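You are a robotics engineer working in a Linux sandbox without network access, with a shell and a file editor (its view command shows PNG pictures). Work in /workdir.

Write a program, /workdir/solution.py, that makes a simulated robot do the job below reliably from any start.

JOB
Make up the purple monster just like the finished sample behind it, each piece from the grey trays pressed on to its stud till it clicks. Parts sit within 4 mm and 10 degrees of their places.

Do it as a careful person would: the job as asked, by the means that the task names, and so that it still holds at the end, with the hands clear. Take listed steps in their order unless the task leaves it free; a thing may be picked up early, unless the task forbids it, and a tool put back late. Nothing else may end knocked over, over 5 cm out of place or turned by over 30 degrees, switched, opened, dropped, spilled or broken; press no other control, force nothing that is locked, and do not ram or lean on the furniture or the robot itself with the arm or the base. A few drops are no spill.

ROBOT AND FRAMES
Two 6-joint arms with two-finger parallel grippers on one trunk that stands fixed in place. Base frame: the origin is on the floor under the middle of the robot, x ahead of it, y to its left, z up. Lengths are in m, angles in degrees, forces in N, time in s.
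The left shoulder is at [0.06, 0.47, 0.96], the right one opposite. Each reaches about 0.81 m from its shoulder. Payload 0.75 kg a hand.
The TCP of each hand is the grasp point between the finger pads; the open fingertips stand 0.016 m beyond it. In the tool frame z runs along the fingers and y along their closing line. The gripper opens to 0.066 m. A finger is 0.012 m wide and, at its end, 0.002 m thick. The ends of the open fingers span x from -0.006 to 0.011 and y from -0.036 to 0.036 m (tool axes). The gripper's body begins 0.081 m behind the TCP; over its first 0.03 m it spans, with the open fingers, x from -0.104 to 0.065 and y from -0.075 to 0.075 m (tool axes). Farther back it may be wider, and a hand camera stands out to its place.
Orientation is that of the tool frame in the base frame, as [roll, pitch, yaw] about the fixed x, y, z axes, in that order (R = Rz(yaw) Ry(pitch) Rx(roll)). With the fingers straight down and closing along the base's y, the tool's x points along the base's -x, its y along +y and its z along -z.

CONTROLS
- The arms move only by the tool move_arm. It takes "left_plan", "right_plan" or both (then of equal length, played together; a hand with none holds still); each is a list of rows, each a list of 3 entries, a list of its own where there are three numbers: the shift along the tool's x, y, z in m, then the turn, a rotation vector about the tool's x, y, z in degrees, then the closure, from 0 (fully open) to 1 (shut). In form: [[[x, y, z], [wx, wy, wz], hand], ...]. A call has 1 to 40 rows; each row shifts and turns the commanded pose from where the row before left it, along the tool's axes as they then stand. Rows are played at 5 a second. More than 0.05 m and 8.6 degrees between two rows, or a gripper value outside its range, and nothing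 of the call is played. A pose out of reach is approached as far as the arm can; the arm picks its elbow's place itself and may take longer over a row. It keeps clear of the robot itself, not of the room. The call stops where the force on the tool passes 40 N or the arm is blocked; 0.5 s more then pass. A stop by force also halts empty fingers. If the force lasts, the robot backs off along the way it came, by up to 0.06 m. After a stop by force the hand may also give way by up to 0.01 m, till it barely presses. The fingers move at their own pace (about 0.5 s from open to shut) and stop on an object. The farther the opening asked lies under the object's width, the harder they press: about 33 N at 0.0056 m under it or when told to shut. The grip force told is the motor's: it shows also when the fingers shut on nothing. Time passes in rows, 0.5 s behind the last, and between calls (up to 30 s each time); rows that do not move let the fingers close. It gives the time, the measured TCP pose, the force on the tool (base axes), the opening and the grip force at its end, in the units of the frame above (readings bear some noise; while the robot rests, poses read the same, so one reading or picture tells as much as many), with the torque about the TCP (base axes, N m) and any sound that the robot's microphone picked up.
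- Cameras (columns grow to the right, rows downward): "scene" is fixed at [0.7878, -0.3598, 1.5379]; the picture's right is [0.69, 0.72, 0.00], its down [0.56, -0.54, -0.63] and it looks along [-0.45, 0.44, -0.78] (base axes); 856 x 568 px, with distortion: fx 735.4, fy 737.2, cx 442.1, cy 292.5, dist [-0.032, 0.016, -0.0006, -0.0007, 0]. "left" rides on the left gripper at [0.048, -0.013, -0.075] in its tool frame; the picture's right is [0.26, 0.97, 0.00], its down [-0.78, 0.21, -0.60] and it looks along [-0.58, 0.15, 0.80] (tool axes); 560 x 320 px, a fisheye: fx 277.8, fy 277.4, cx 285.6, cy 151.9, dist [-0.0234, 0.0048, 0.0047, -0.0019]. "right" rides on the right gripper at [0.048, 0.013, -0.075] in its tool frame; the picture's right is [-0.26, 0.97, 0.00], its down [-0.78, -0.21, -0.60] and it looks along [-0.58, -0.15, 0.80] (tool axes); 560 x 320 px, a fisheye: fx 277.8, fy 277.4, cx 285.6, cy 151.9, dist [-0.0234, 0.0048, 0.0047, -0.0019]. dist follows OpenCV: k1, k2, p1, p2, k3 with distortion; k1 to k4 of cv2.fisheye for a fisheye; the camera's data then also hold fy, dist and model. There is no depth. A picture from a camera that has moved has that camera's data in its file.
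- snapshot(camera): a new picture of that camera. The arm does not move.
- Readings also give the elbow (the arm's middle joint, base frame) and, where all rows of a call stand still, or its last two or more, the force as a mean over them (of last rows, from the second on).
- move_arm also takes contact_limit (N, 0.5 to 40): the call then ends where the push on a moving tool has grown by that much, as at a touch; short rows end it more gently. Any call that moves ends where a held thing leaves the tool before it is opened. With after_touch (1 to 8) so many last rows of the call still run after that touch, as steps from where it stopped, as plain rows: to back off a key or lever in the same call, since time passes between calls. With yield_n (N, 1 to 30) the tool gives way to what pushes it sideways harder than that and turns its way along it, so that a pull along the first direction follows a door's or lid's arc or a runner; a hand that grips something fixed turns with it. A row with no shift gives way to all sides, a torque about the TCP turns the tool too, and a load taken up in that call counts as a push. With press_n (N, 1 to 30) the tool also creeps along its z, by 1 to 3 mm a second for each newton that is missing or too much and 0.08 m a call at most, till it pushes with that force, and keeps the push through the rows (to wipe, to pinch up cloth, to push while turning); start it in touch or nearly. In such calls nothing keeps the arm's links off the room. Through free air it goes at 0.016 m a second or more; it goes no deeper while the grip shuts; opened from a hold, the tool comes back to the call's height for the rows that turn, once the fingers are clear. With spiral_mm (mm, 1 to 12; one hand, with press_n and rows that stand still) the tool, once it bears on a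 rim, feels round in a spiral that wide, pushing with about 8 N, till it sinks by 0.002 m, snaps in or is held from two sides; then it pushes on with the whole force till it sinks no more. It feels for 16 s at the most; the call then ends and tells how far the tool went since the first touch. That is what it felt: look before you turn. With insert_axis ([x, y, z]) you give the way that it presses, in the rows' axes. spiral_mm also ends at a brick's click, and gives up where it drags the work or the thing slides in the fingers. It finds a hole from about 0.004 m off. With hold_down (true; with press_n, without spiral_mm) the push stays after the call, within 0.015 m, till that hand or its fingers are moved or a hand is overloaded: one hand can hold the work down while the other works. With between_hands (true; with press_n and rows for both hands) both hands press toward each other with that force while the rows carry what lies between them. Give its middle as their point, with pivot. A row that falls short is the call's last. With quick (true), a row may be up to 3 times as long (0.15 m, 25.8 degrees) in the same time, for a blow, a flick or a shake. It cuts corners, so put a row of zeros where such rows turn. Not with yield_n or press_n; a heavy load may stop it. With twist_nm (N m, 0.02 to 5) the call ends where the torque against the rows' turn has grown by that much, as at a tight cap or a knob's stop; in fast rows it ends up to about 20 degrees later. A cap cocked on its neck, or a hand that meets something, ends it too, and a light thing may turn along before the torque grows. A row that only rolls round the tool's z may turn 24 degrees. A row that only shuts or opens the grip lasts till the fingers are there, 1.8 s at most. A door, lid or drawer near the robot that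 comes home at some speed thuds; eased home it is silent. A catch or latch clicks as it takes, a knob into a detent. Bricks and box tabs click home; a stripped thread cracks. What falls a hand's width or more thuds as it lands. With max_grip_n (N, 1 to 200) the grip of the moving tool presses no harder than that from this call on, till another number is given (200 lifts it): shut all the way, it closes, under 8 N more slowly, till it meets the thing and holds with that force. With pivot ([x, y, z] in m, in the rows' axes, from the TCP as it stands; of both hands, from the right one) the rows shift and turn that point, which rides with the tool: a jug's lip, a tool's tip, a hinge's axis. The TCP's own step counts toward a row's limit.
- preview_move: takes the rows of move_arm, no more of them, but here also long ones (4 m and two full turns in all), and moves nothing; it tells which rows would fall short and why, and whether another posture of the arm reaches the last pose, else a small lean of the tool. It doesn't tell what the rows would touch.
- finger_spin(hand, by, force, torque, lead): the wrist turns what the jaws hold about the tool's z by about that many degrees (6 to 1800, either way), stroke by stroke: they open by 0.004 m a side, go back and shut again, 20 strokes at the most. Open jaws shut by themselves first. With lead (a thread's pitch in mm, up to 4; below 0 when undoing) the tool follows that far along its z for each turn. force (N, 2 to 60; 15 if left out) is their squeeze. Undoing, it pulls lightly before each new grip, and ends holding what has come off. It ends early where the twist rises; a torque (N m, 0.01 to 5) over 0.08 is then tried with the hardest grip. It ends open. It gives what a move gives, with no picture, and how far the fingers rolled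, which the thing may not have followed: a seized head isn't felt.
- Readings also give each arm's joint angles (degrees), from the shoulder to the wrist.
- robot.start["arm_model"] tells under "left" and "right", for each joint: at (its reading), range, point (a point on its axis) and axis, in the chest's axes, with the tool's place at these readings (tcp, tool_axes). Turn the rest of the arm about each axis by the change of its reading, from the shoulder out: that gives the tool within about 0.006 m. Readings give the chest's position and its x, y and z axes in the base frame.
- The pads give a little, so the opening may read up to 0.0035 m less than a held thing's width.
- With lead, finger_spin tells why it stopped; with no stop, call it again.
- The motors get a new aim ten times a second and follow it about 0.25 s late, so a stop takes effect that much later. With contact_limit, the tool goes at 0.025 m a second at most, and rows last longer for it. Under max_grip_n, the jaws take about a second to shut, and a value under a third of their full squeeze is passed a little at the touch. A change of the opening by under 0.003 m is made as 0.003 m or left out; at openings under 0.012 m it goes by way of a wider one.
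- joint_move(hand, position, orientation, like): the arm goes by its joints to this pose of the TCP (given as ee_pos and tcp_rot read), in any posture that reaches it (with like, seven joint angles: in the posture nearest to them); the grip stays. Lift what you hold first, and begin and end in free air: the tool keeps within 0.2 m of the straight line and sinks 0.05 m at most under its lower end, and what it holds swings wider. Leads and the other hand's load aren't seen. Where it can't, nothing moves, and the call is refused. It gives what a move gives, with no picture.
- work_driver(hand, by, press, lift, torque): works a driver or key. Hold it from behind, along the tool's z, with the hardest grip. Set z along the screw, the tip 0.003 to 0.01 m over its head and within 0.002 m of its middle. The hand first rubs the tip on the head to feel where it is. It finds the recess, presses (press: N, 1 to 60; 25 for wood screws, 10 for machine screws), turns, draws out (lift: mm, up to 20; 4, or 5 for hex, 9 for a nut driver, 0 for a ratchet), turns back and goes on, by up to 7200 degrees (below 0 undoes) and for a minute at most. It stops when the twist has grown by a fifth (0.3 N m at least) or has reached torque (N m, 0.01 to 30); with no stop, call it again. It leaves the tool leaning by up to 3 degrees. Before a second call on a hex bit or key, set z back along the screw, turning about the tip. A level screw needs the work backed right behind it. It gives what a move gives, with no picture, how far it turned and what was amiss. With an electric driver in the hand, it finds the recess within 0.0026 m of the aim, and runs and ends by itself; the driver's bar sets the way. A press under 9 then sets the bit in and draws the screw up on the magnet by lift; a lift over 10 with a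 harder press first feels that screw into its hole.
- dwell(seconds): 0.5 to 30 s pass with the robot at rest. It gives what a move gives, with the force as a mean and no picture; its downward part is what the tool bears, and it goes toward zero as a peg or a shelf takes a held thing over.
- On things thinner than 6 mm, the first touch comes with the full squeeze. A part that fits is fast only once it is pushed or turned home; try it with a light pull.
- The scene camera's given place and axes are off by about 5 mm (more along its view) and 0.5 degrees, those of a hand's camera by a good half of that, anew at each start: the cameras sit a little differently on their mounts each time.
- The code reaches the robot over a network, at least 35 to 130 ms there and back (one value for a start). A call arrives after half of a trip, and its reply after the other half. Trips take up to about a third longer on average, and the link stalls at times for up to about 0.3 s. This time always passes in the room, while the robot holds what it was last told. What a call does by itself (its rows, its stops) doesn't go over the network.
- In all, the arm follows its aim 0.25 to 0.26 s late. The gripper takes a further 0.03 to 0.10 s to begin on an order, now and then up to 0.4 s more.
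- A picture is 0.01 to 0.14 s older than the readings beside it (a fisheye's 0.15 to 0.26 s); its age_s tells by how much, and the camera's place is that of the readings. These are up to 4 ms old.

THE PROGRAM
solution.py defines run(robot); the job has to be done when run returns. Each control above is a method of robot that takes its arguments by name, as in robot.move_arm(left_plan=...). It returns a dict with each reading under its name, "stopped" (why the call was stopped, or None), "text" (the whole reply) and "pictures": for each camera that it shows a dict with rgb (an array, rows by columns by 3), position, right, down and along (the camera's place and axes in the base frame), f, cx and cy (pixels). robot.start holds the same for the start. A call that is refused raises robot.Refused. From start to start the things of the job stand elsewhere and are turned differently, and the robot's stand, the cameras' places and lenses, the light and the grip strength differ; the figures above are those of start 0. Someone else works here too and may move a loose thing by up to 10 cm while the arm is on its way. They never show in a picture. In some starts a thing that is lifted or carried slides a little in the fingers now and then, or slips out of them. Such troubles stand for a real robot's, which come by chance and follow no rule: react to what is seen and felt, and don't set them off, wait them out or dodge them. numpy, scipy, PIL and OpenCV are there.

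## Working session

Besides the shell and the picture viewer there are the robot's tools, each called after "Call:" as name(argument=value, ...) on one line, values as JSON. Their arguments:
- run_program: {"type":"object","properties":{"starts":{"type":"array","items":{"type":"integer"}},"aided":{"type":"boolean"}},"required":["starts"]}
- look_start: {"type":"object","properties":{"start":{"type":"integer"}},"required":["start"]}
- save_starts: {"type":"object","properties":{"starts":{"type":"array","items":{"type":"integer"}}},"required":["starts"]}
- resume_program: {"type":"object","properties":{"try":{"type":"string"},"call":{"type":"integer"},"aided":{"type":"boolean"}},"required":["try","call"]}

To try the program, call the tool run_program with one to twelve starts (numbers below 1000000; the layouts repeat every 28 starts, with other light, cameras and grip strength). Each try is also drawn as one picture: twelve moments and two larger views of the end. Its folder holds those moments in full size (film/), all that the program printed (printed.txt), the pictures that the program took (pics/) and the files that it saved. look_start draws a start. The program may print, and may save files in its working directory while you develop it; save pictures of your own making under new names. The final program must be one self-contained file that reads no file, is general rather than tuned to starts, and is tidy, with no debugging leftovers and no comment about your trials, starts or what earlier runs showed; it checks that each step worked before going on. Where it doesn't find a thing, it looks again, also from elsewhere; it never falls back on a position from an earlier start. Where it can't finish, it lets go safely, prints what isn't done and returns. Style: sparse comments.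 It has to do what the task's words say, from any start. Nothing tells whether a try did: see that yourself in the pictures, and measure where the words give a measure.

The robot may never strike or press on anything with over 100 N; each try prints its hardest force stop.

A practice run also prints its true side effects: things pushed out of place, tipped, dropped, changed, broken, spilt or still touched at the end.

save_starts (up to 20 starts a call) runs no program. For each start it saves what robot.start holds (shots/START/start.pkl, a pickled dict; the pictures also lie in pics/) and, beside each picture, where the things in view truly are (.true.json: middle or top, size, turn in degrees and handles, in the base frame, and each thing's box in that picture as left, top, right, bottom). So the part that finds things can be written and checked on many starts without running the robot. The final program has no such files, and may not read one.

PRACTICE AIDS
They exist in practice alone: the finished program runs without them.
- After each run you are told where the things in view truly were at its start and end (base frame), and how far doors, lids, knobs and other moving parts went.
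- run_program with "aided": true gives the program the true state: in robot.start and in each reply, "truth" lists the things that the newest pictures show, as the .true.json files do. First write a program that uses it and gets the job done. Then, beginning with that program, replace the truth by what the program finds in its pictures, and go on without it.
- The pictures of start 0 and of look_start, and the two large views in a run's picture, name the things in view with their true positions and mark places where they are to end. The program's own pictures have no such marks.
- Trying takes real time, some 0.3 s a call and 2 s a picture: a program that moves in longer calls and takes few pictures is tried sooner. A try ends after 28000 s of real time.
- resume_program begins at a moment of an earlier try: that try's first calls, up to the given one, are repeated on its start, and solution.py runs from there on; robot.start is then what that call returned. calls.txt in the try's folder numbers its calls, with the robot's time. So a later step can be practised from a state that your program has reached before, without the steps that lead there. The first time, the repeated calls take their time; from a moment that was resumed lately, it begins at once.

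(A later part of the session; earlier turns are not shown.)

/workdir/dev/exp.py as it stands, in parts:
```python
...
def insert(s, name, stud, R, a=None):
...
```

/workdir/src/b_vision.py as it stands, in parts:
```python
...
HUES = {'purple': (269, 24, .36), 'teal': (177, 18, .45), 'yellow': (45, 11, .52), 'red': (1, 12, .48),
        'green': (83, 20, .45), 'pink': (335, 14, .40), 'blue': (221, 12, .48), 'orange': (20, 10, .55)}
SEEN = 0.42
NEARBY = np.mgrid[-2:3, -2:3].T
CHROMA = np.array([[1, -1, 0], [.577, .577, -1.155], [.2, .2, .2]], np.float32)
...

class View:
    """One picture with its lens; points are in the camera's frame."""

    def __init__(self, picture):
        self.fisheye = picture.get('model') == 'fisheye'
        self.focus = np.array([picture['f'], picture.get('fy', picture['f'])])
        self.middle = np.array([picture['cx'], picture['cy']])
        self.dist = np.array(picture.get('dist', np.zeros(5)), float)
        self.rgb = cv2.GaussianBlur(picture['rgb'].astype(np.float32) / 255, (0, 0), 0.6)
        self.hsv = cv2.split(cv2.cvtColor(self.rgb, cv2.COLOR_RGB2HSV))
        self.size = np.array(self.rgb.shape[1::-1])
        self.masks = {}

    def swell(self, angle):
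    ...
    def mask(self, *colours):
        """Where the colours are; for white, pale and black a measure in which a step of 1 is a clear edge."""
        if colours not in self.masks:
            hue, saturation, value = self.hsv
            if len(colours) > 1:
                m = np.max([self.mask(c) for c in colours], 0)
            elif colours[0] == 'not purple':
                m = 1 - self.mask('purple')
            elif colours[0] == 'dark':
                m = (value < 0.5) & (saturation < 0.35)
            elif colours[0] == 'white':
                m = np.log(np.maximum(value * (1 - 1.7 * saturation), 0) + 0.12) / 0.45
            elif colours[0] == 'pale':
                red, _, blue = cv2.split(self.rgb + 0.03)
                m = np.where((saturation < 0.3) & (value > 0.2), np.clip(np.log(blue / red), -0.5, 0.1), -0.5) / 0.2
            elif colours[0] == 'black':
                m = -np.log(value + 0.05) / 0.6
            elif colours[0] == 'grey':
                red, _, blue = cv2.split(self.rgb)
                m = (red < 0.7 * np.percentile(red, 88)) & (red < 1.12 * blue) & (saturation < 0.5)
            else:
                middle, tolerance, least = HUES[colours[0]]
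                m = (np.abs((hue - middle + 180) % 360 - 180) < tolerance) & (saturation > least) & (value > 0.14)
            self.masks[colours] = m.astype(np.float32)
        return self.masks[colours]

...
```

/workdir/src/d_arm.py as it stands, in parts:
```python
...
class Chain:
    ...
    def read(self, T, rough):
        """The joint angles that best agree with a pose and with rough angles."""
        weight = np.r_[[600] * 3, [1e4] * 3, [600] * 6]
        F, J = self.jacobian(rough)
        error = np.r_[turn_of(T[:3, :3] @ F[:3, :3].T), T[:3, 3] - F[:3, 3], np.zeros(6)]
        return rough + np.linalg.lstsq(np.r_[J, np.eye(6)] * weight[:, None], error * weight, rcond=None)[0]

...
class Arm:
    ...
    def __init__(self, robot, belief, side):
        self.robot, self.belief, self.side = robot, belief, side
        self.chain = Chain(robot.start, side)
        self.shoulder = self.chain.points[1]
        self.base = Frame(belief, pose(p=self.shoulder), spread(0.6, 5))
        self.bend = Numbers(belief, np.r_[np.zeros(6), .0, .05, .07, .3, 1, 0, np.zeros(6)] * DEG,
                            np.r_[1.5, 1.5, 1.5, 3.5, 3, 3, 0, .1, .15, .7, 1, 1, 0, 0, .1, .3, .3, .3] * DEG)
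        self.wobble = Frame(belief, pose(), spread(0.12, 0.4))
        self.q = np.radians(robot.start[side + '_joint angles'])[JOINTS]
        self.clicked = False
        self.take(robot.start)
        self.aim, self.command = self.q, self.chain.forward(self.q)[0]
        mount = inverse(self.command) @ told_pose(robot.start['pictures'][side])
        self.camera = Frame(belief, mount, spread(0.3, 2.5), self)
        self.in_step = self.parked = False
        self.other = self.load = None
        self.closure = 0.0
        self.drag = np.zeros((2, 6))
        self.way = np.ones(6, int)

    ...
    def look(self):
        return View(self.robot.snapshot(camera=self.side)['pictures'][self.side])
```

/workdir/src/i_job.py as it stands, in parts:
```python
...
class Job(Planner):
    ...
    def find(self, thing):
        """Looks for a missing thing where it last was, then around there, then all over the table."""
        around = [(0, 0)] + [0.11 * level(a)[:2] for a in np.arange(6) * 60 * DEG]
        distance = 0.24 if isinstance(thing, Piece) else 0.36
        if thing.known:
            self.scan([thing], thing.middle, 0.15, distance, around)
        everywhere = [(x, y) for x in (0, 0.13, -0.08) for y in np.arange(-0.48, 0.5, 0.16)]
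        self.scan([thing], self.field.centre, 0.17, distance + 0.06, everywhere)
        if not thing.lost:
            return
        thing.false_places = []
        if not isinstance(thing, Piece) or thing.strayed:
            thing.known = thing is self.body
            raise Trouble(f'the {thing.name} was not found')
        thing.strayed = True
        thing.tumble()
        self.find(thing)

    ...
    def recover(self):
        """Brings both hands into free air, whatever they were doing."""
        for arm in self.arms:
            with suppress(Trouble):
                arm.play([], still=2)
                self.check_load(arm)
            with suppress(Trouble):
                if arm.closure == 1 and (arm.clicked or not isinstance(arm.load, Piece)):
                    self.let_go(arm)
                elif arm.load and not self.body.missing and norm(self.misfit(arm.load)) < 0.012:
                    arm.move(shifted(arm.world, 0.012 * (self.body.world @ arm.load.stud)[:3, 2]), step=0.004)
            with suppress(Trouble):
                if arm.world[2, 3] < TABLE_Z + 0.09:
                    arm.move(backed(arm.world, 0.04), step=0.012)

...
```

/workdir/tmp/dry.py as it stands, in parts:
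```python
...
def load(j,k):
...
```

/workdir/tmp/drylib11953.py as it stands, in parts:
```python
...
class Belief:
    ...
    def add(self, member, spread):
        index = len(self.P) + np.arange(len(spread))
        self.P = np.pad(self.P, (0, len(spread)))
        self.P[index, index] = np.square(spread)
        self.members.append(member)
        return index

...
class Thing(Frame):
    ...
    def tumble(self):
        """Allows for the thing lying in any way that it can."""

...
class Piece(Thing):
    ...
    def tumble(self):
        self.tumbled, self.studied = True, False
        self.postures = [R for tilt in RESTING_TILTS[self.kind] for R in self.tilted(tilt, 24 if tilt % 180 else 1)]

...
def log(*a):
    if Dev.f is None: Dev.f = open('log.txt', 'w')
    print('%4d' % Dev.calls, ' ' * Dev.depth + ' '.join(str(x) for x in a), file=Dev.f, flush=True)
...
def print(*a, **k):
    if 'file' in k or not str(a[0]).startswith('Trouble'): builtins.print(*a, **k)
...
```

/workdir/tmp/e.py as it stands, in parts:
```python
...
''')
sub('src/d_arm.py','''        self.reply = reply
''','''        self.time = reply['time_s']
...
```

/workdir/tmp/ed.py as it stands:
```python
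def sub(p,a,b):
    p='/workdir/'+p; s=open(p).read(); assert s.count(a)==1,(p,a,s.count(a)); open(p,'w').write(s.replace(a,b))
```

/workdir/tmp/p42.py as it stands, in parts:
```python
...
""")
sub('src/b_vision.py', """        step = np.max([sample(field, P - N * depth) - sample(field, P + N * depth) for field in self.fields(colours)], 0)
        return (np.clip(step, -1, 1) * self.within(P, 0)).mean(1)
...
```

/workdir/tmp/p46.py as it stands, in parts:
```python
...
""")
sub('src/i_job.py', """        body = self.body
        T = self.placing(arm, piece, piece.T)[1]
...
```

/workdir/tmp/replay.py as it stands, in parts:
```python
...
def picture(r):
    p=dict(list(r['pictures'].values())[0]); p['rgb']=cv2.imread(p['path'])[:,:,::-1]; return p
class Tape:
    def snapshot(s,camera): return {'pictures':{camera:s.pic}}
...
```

View /workdir/tmp/z.png

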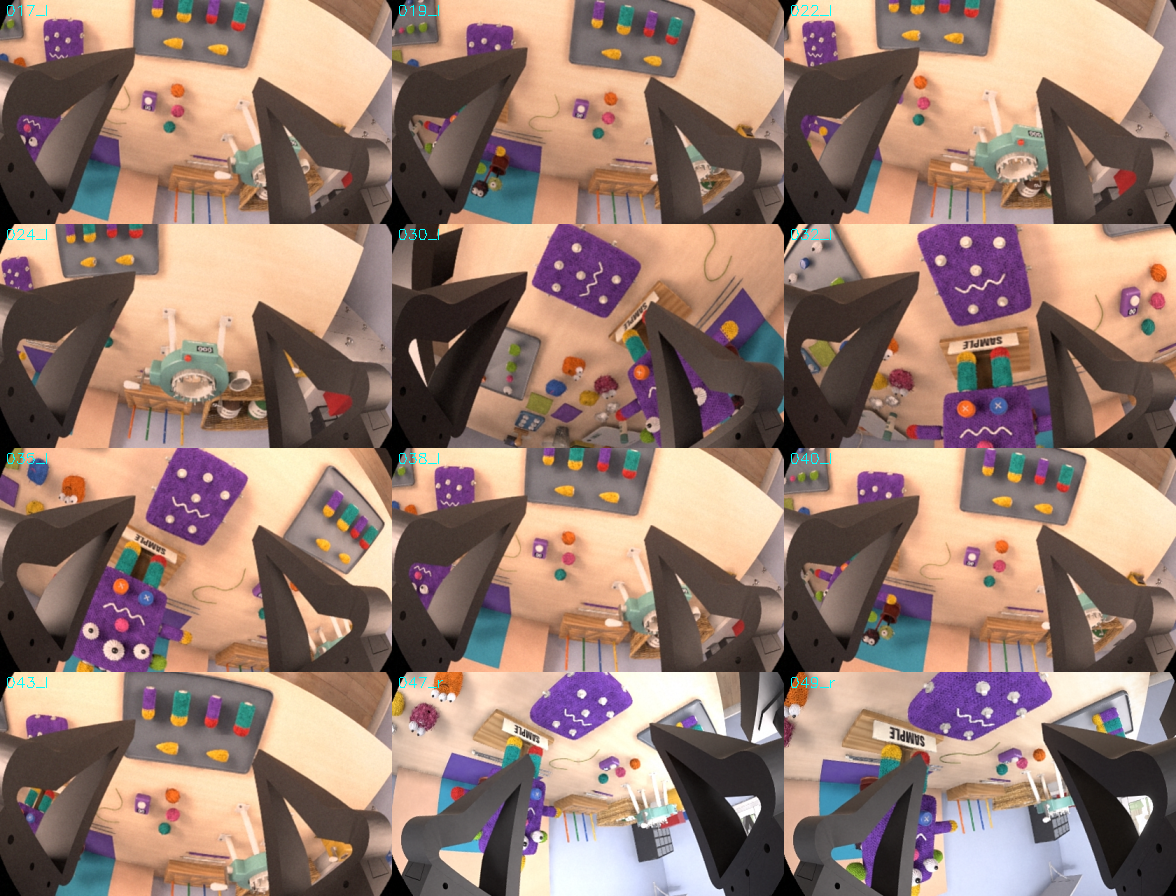

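```bash
cd /workdir; cat > tmp/col4.py <<'E'
import cv2,glob,numpy as np,pickle
np.set_printoptions(precision=3,suppress=True,linewidth=200)
R=[]
for d in sorted(glob.glob('runs/044_*'))+sorted(glob.glob('runs/038_*')):
  for c in ('left','right'):
    rows=[]
    for p in sorted(glob.glob(f'{d}/pics/*_{c}.png'))[::3 if c=='left' else 1]:
        f=cv2.GaussianBlur(cv2.imread(p)[...,::-1].astype(np.float32)/255,(0,0),.6); h,s,v=cv2.split(cv2.cvtColor(f,cv2.COLOR_RGB2HSV))
        m=(v<.5)&(v>.08)&(s<.35); E=[]
        for y in (130,200,250):
            k=m.copy(); k[:y]=0; x=f[k]; E.append(np.log(x.mean(0)[[0,2]]/x.mean(0)[1])); E.append(np.median(np.log(x[:,[0,2]]/x[:,[1]]),0))
        P=f[(h>235)&(h<310)&(s>.4)&(v>.25)]
        if len(P)>2500: rows.append((np.array(E),np.median(P,0),p))
    R.append((d[-3:]+c[0],rows))
pickle.dump(R,open('tmp/col4.pkl','wb'))
E
python tmp/col4.py; cat > tmp/col5.py <<'E'
import cv2,numpy as np,pickle
np.set_printoptions(precision=3,suppress=True,linewidth=200)
R=pickle.load(open('tmp/col4.pkl','rb'))
hue=lambda P:cv2.cvtColor(P[None].astype(np.float32),cv2.COLOR_RGB2HSV)[0,:,0]
def cor(P,X,g): return hue(P*np.exp(-g*np.c_[X[:,0],0*X[:,0],X[:,1]]))
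for j in range(6):
    out=[]
    for g,mode in ((0,0),(.5,0),(.75,0),(1,0),(1,1)):
        H=[]
        for n,rows in R:
            X=np.array([r[0][j] for r in rows]); P=np.array([r[1] for r in rows])
            if mode: X=np.tile(np.median(X,0),(len(X),1))
            H.append(cor(P,X,g))
        A=np.concatenate(H); out.append('%.1f[%.0f %.0f]'%(A.std(),A.min()-A.mean(),A.max()-A.mean()))
    X=np.array([r[0][j] for _,rows in R for r in rows]); print(j,out,X.mean(0),X.std(0),X.min(0),X.max(0))
for n,rows in R:
    if n[:3] in ('122','137','119'): X=np.array([r[0][3] for r in rows]); print(n,X[0],X.mean(0),X.std(0))
E
python tmp/col5.py
```

```text
0 ['4.8[-17 24]', '2.7[-14 14]', '2.2[-14 12]', '2.1[-13 9]', '1.7[-11 3]'] [ 0.046 -0.025] [0.043 0.039] [-0.089 -0.125] [0.226 0.115]
1 ['4.8[-17 24]', '2.5[-14 11]', '1.9[-13 7]', '2.0[-13 5]', '1.7[-11 4]'] [ 0.046 -0.029] [0.045 0.041] [-0.09  -0.138] [0.232 0.11 ]
2 ['4.8[-17 24]', '2.7[-15 14]', '2.1[-14 11]', '2.1[-14 10]', '1.7[-12 4]'] [ 0.043 -0.025] [0.043 0.04 ] [-0.09  -0.127] [0.224 0.111]
3 ['4.8[-17 24]', '2.5[-14 12]', '2.0[-14 7]', '2.1[-14 6]', '1.7[-12 4]'] [ 0.044 -0.029] [0.046 0.042] [-0.098 -0.136] [0.233 0.108]
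4 ['4.8[-17 24]', '2.7[-14 13]', '2.2[-14 11]', '2.3[-14 13]', '1.8[-12 5]'] [ 0.045 -0.024] [0.044 0.041] [-0.114 -0.127] [0.229 0.118]
5 ['4.8[-17 24]', '2.6[-14 12]', '2.2[-14 7]', '2.3[-13 7]', '1.8[-13 4]'] [ 0.048 -0.032] [0.047 0.044] [-0.103 -0.148] [0.241 0.118]
119l [ 0.049 -0.042] [ 0.06  -0.053] [0.011 0.009]
119r [ 0.023 -0.018] [ 0.049 -0.049] [0.018 0.014]
122l [ 0.217 -0.102] [ 0.215 -0.104] [0.008 0.009]
122r [0.05  0.019] [0.054 0.011] [0.015 0.008]
137l [ 0.023 -0.005] [ 0.022 -0.007] [0.011 0.006]
137r [ 0.053 -0.048] [ 0.065 -0.049] [0.01  0.005]
```

```bash
cd /workdir; grep -n "View(" src/*.py dev/*.py | cut -c1-150; python - <<'E'
import sys; sys.path.insert(0,'tmp')
from ed import sub
sub('src/b_vision.py','''SEEN = 0.42
''','''FINGER_TINT = np.array([1.045, 1, 0.973])
SEEN = 0.42
''')
sub('src/b_vision.py','''class View:
    """One picture with its lens; points are in the camera's frame."""

    def __init__(self, picture):
''','''def colour_cast(picture):
    """A hand camera's colour cast, told by the dark fingers in the lower part of its picture."""
    rgb = cv2.blur(picture['rgb'], (3, 3))[-120:].reshape(-1, 3) / 255
    dark = rgb[(rgb.max(1) < 0.5) & (rgb.min(1) > np.maximum(0.06, 0.6 * rgb.max(1)))]
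    return np.median(dark / dark[:, 1:2], 0) / FINGER_TINT if len(dark) > 500 else np.ones(3)


class View:
    """One picture with its lens; points are in the camera's frame. Faint colours are told more loosely."""

    def __init__(self, picture, cast, faint):
''')
sub('src/b_vision.py','''        self.rgb = cv2.GaussianBlur(picture['rgb'].astype(np.float32) / 255, (0, 0), 0.6)
        self.hsv = cv2.split(cv2.cvtColor(self.rgb, cv2.COLOR_RGB2HSV))
        self.size = np.array(self.rgb.shape[1::-1])
        self.masks = {}
''','''        raw, gain = picture['rgb'] / 255, np.clip(1 / cast, 0.75, 1.16)
        self.rgb = cv2.GaussianBlur(np.float32(raw * (gain + (1 - gain) * raw ** 6)), (0, 0), 0.6)
        self.hsv = cv2.split(cv2.cvtColor(self.rgb, cv2.COLOR_RGB2HSV))
        self.size = np.array(self.rgb.shape[1::-1])
        self.faint, self.masks = faint, {}
''')
sub('src/b_vision.py','''                middle, tolerance, least = HUES[colours[0]]
''','''                middle, tolerance, least = HUES[colours[0]] + np.array([0, 6, -0.1]) * (colours[0] in self.faint)
                # The hue drifts where the picture is overexposed.
                tolerance = np.interp(value, (0.9, 0.97), (tolerance, tolerance + 11))
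''')
sub('src/d_arm.py','''        return View(self.robot.snapshot(camera=self.side)['pictures'][self.side])
''','''        picture = self.robot.snapshot(camera=self.side)['pictures'][self.side]
        self.casts.append(colour_cast(picture))
        return View(picture, np.median(self.casts, 0), self.faint)
''')
sub('src/d_arm.py','''        self.in_step = self.parked = False
''','''        self.casts, self.faint = [colour_cast(robot.start['pictures'][side])], set()
        self.in_step = self.parked = False
''')
sub('src/i_job.py','''        thing.strayed = True
        thing.tumble()
''','''        for arm in self.arms:
            arm.faint.add(thing.colours[-1])
        thing.strayed = True
        thing.tumble()
''')
E
cat > tmp/col6.py <<'E'
import glob,json,collections,sys
exec(''.join(open(p).read() for p in sorted(glob.glob('/workdir/src/*.py'))[:2]))
new=View
old={}; exec(''.join(open(p).read() for p in sorted(glob.glob('/workdir/old/src12/*.py'))[:2]),old)
np.set_printoptions(precision=2,suppress=True,linewidth=200)
D=collections.defaultdict(list)
for d in sorted(glob.glob('shots/*')):
    for c in ('left','right'):
        pic=dict(rgb=cv2.imread(f'{d}/pics/000_{c}.png')[...,::-1].copy(),f=1,cx=1,cy=1); V=old['View'](pic),View(pic,colour_cast(pic),set())
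        for t in json.load(open(f'{d}/pics/000_{c}.true.json'))['things']:
            n=t['name']
            if 'box' not in t or t['centre'][2]>.79 or not n.startswith(('monster','face tray')): continue
            l,tp,r,b=t['box']
            if l<6 or tp<6 or r>554 or b>314 or min(r-l,b-tp)<9: continue
            cols=['grey'] if 'tray' in n else ['purple'] if 'body' in n else ['green'] if 'ear' in n else ['pink'] if 'nose' in n else ['yellow'] if 'horn' in n else ['blue','orange'] if 'belly' in n else [x for x in ('red','yellow') if x in n]+['teal' if 'leg' in n else 'purple'] if 'ed ' in n else []
            S=[[v.mask(k)[tp:b,l:r].mean() for v in V]+[(v.mask(k)[tp-6:b+6,l-6:r+6].sum()-v.mask(k)[tp-2:b+2,l-2:r+2].sum())/(8*(r-l+b-tp+16)) for v in V] for k in cols]
            for k,s in zip(cols,S):
                if 'belly' not in n or s==max(S): D[k,n.split()[-1]].append((d[6:]+c[0],*s))
for k,L in sorted(D.items()):
    A=np.array([x[1:] for x in L]); o=np.argsort(A[:,1]-A[:,0])
    print(k,len(L),'old',np.percentile(A[:,0],[2,10,50]),'new',np.percentile(A[:,1],[2,10,50]),'ring',A[:,2:].mean(0),A[:,2:].max(0),'worse',L[o[0]][0],A[o[0],:2],'better',L[o[-1]][0],A[o[-1],:2])
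E
python tmp/col6.py
```

```text
src/d_arm.py:247:        return View(self.robot.snapshot(camera=self.side)['pictures'][self.side])
dev/exp.py:8:        for a in (s.L, s.R): observe(a, View(robot.start['pictures'][a.side]), s.th, fingers=True, limit=.5)
('blue', 'button') 148 old [0.26 0.34 0.52] new [0.26 0.32 0.49] ring [0. 0.] [0. 0.] worse 1048r [0.79 0.54] better 5l [0.25 0.4 ]
('green', 'ear') 349 old [0.25 0.35 0.47] new [0.28 0.36 0.48] ring [0. 0.] [0. 0.] worse 6r [0.57 0.53] better 1048r [0.39 0.47]
('grey', 'tray') 70 old [0.28 0.52 0.64] new [0.29 0.42 0.6 ] ring [0.11 0.07] [0.4  0.19] worse 7l [0.61 0.3 ] better 1043l [0.29 0.36]
('orange', 'button') 163 old [0.18 0.26 0.53] new [0.23 0.3  0.56] ring [0. 0.] [0. 0.] worse 1008r [0.63 0.57] better 1069l [0.07 0.27]
('pink', 'nose') 222 old [0.25 0.33 0.58] new [0.25 0.34 0.6 ] ring [0. 0.] [0. 0.] worse 1102l [0.43 0.38] better 1069l [0.   0.46]
('purple', 'arm') 268 old [0.16 0.2  0.27] new [0.16 0.19 0.27] ring [0. 0.] [0.01 0.01] worse 1005l [0.34 0.23] better 5l [0.31 0.34]
('purple', 'body') 149 old [0.21 0.35 0.52] new [0.22 0.34 0.51] ring [0. 0.] [0. 0.] worse 1069l [0.64 0.6 ] better 5l [0.59 0.62]
('red', 'arm') 134 old [0.   0.09 0.11] new [0.   0.09 0.11] ring [0.06 0.06] [0.08 0.08] worse 1043l [0.13 0.12] better 1069l [0.06 0.13]
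('red', 'leg') 128 old [0.   0.08 0.1 ] new [0.   0.08 0.1 ] ring [0.02 0.02] [0.07 0.07] worse 5l [0.1  0.08] better 1069l [0.07 0.1 ]
('teal', 'leg') 260 old [0.2  0.22 0.3 ] new [0.19 0.22 0.3 ] ring [0. 0.] [0.08 0.07] worse 1073l [0.58 0.49] better 5l [0.47 0.53]
('yellow', 'arm') 134 old [0.  0.  0.1] new [0.   0.   0.11] ring [0.04 0.05] [0.08 0.08] worse 0r [0.11 0.09] better 1069l [0.06 0.12]
('yellow', 'horn') 203 old [0.33 0.44 0.57] new [0.42 0.47 0.58] ring [0. 0.] [0. 0.] worse 1090l [0.57 0.48] better 1069l [0.36 0.57]
('yellow', 'leg') 132 old [0.  0.  0.1] new [0.  0.  0.1] ring [0.01 0.01] [0.07 0.07] worse 1043l [0.14 0.13] better 1069l [0.06 0.1 ]
```

```bash
cd /workdir; cat > tmp/col7.py <<'E'
import glob,json,collections,sys
exec(''.join(open(p).read() for p in sorted(glob.glob('/workdir/src/*.py'))[:2]))
old={}; exec(''.join(open(p).read() for p in sorted(glob.glob('/workdir/old/src12/*.py'))[:2]),old)
rows=[]
for f,k in (('shots/7/pics/000_left.png','grey'),('runs/044_start122/pics/019_left.png','grey'),('runs/044_start137/pics/034_right.png','orange'),('shots/1048/pics/000_right.png','blue'),('shots/1114/pics/000_left.png','yellow')):
    pic=dict(rgb=cv2.imread(f)[...,::-1].copy(),f=1,cx=1,cy=1); V=old['View'](pic),View(pic,colour_cast(pic),set())
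    rows.append(np.hstack([V[1].rgb[...,::-1]]+[np.dstack([v.mask(k)]*3) for v in V])[:200])
cv2.imwrite('tmp/z.png',cv2.resize(np.vstack(rows)*255,None,fx=.75,fy=.75,interpolation=cv2.INTER_AREA))
E
python tmp/col7.py
```

```text
[ WARN:0@0.332] global loadsave.cpp:1063 imwrite_ Unsupported depth image for selected encoder is fallbacked to CV_8U.
```

View /workdir/tmp/z.png

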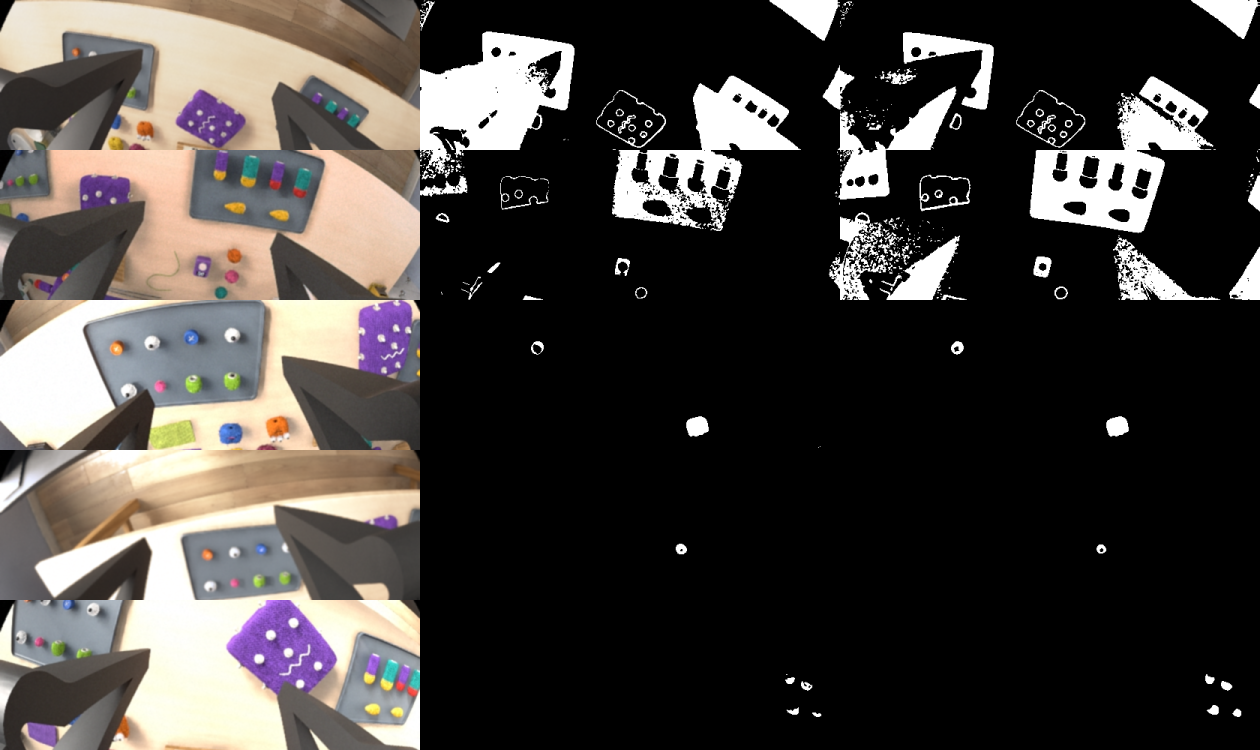

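```bash
cd /workdir && ls && ls src old | head -80 && wc -l src/*.py solution.py && cat build.py
```

```text
build.py
dev
old
pics
runs
shots
solution.py
src
start0
tmp
old:
sol_022.py
solution_033.py
solution_038.py
solution_044.py
src1
src10
src11
src12
src2
src3
src4
src5
src6
src7
src8
src9

src:
a_geometry.py
b_vision.py
c_belief.py
d_arm.py
e_things.py
f_sight.py
g_world.py
h_plan.py
i_job.py
   284 src/a_geometry.py
   151 src/b_vision.py
   110 src/c_belief.py
   250 src/d_arm.py
   226 src/e_things.py
   249 src/f_sight.py
   177 src/g_world.py
   425 src/h_plan.py
   420 src/i_job.py
  2276 solution.py
  4568 total
import sys,glob
parts=sorted(glob.glob('/workdir/src/*.py'))+sys.argv[2:]
open(sys.argv[1],'w').write(''.join(open(p).read() for p in parts))
```

```bash
cd /workdir && diff -r old/src12 src
```

```text
diff -r old/src12/b_vision.py src/b_vision.py
7a8
> FINGER_TINT = np.array([1.045, 1, 0.973])
22a24,30
> def colour_cast(picture):
>     """A hand camera's colour cast, told by the dark fingers in the lower part of its picture."""
>     rgb = cv2.blur(picture['rgb'], (3, 3))[-120:].reshape(-1, 3) / 255
>     dark = rgb[(rgb.max(1) < 0.5) & (rgb.min(1) > np.maximum(0.06, 0.6 * rgb.max(1)))]
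>     return np.median(dark / dark[:, 1:2], 0) / FINGER_TINT if len(dark) > 500 else np.ones(3)
> 
> 
24c32
<     """One picture with its lens; points are in the camera's frame."""
---
>     """One picture with its lens; points are in the camera's frame. Faint colours are told more loosely."""
26c34
<     def __init__(self, picture):
---
>     def __init__(self, picture, cast, faint):
31c39,40
<         self.rgb = cv2.GaussianBlur(picture['rgb'].astype(np.float32) / 255, (0, 0), 0.6)
---
>         raw, gain = picture['rgb'] / 255, np.clip(1 / cast, 0.75, 1.16)
>         self.rgb = cv2.GaussianBlur(np.float32(raw * (gain + (1 - gain) * raw ** 6)), (0, 0), 0.6)
34c43
<         self.masks = {}
---
>         self.faint, self.masks = faint, {}
83c92,94
<                 middle, tolerance, least = HUES[colours[0]]
---
>                 middle, tolerance, least = HUES[colours[0]] + np.array([0, 6, -0.1]) * (colours[0] in self.faint)
>                 # The hue drifts where the picture is overexposed.
>                 tolerance = np.interp(value, (0.9, 0.97), (tolerance, tolerance + 11))
diff -r old/src12/d_arm.py src/d_arm.py
92a93
>         self.casts, self.faint = [colour_cast(robot.start['pictures'][side])], set()
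247c248,250
<         return View(self.robot.snapshot(camera=self.side)['pictures'][self.side])
---
>         picture = self.robot.snapshot(camera=self.side)['pictures'][self.side]
>         self.casts.append(colour_cast(picture))
>         return View(picture, np.median(self.casts, 0), self.faint)
diff -r old/src12/i_job.py src/i_job.py
93a94,95
>         for arm in self.arms:
>             arm.faint.add(thing.colours[-1])
```

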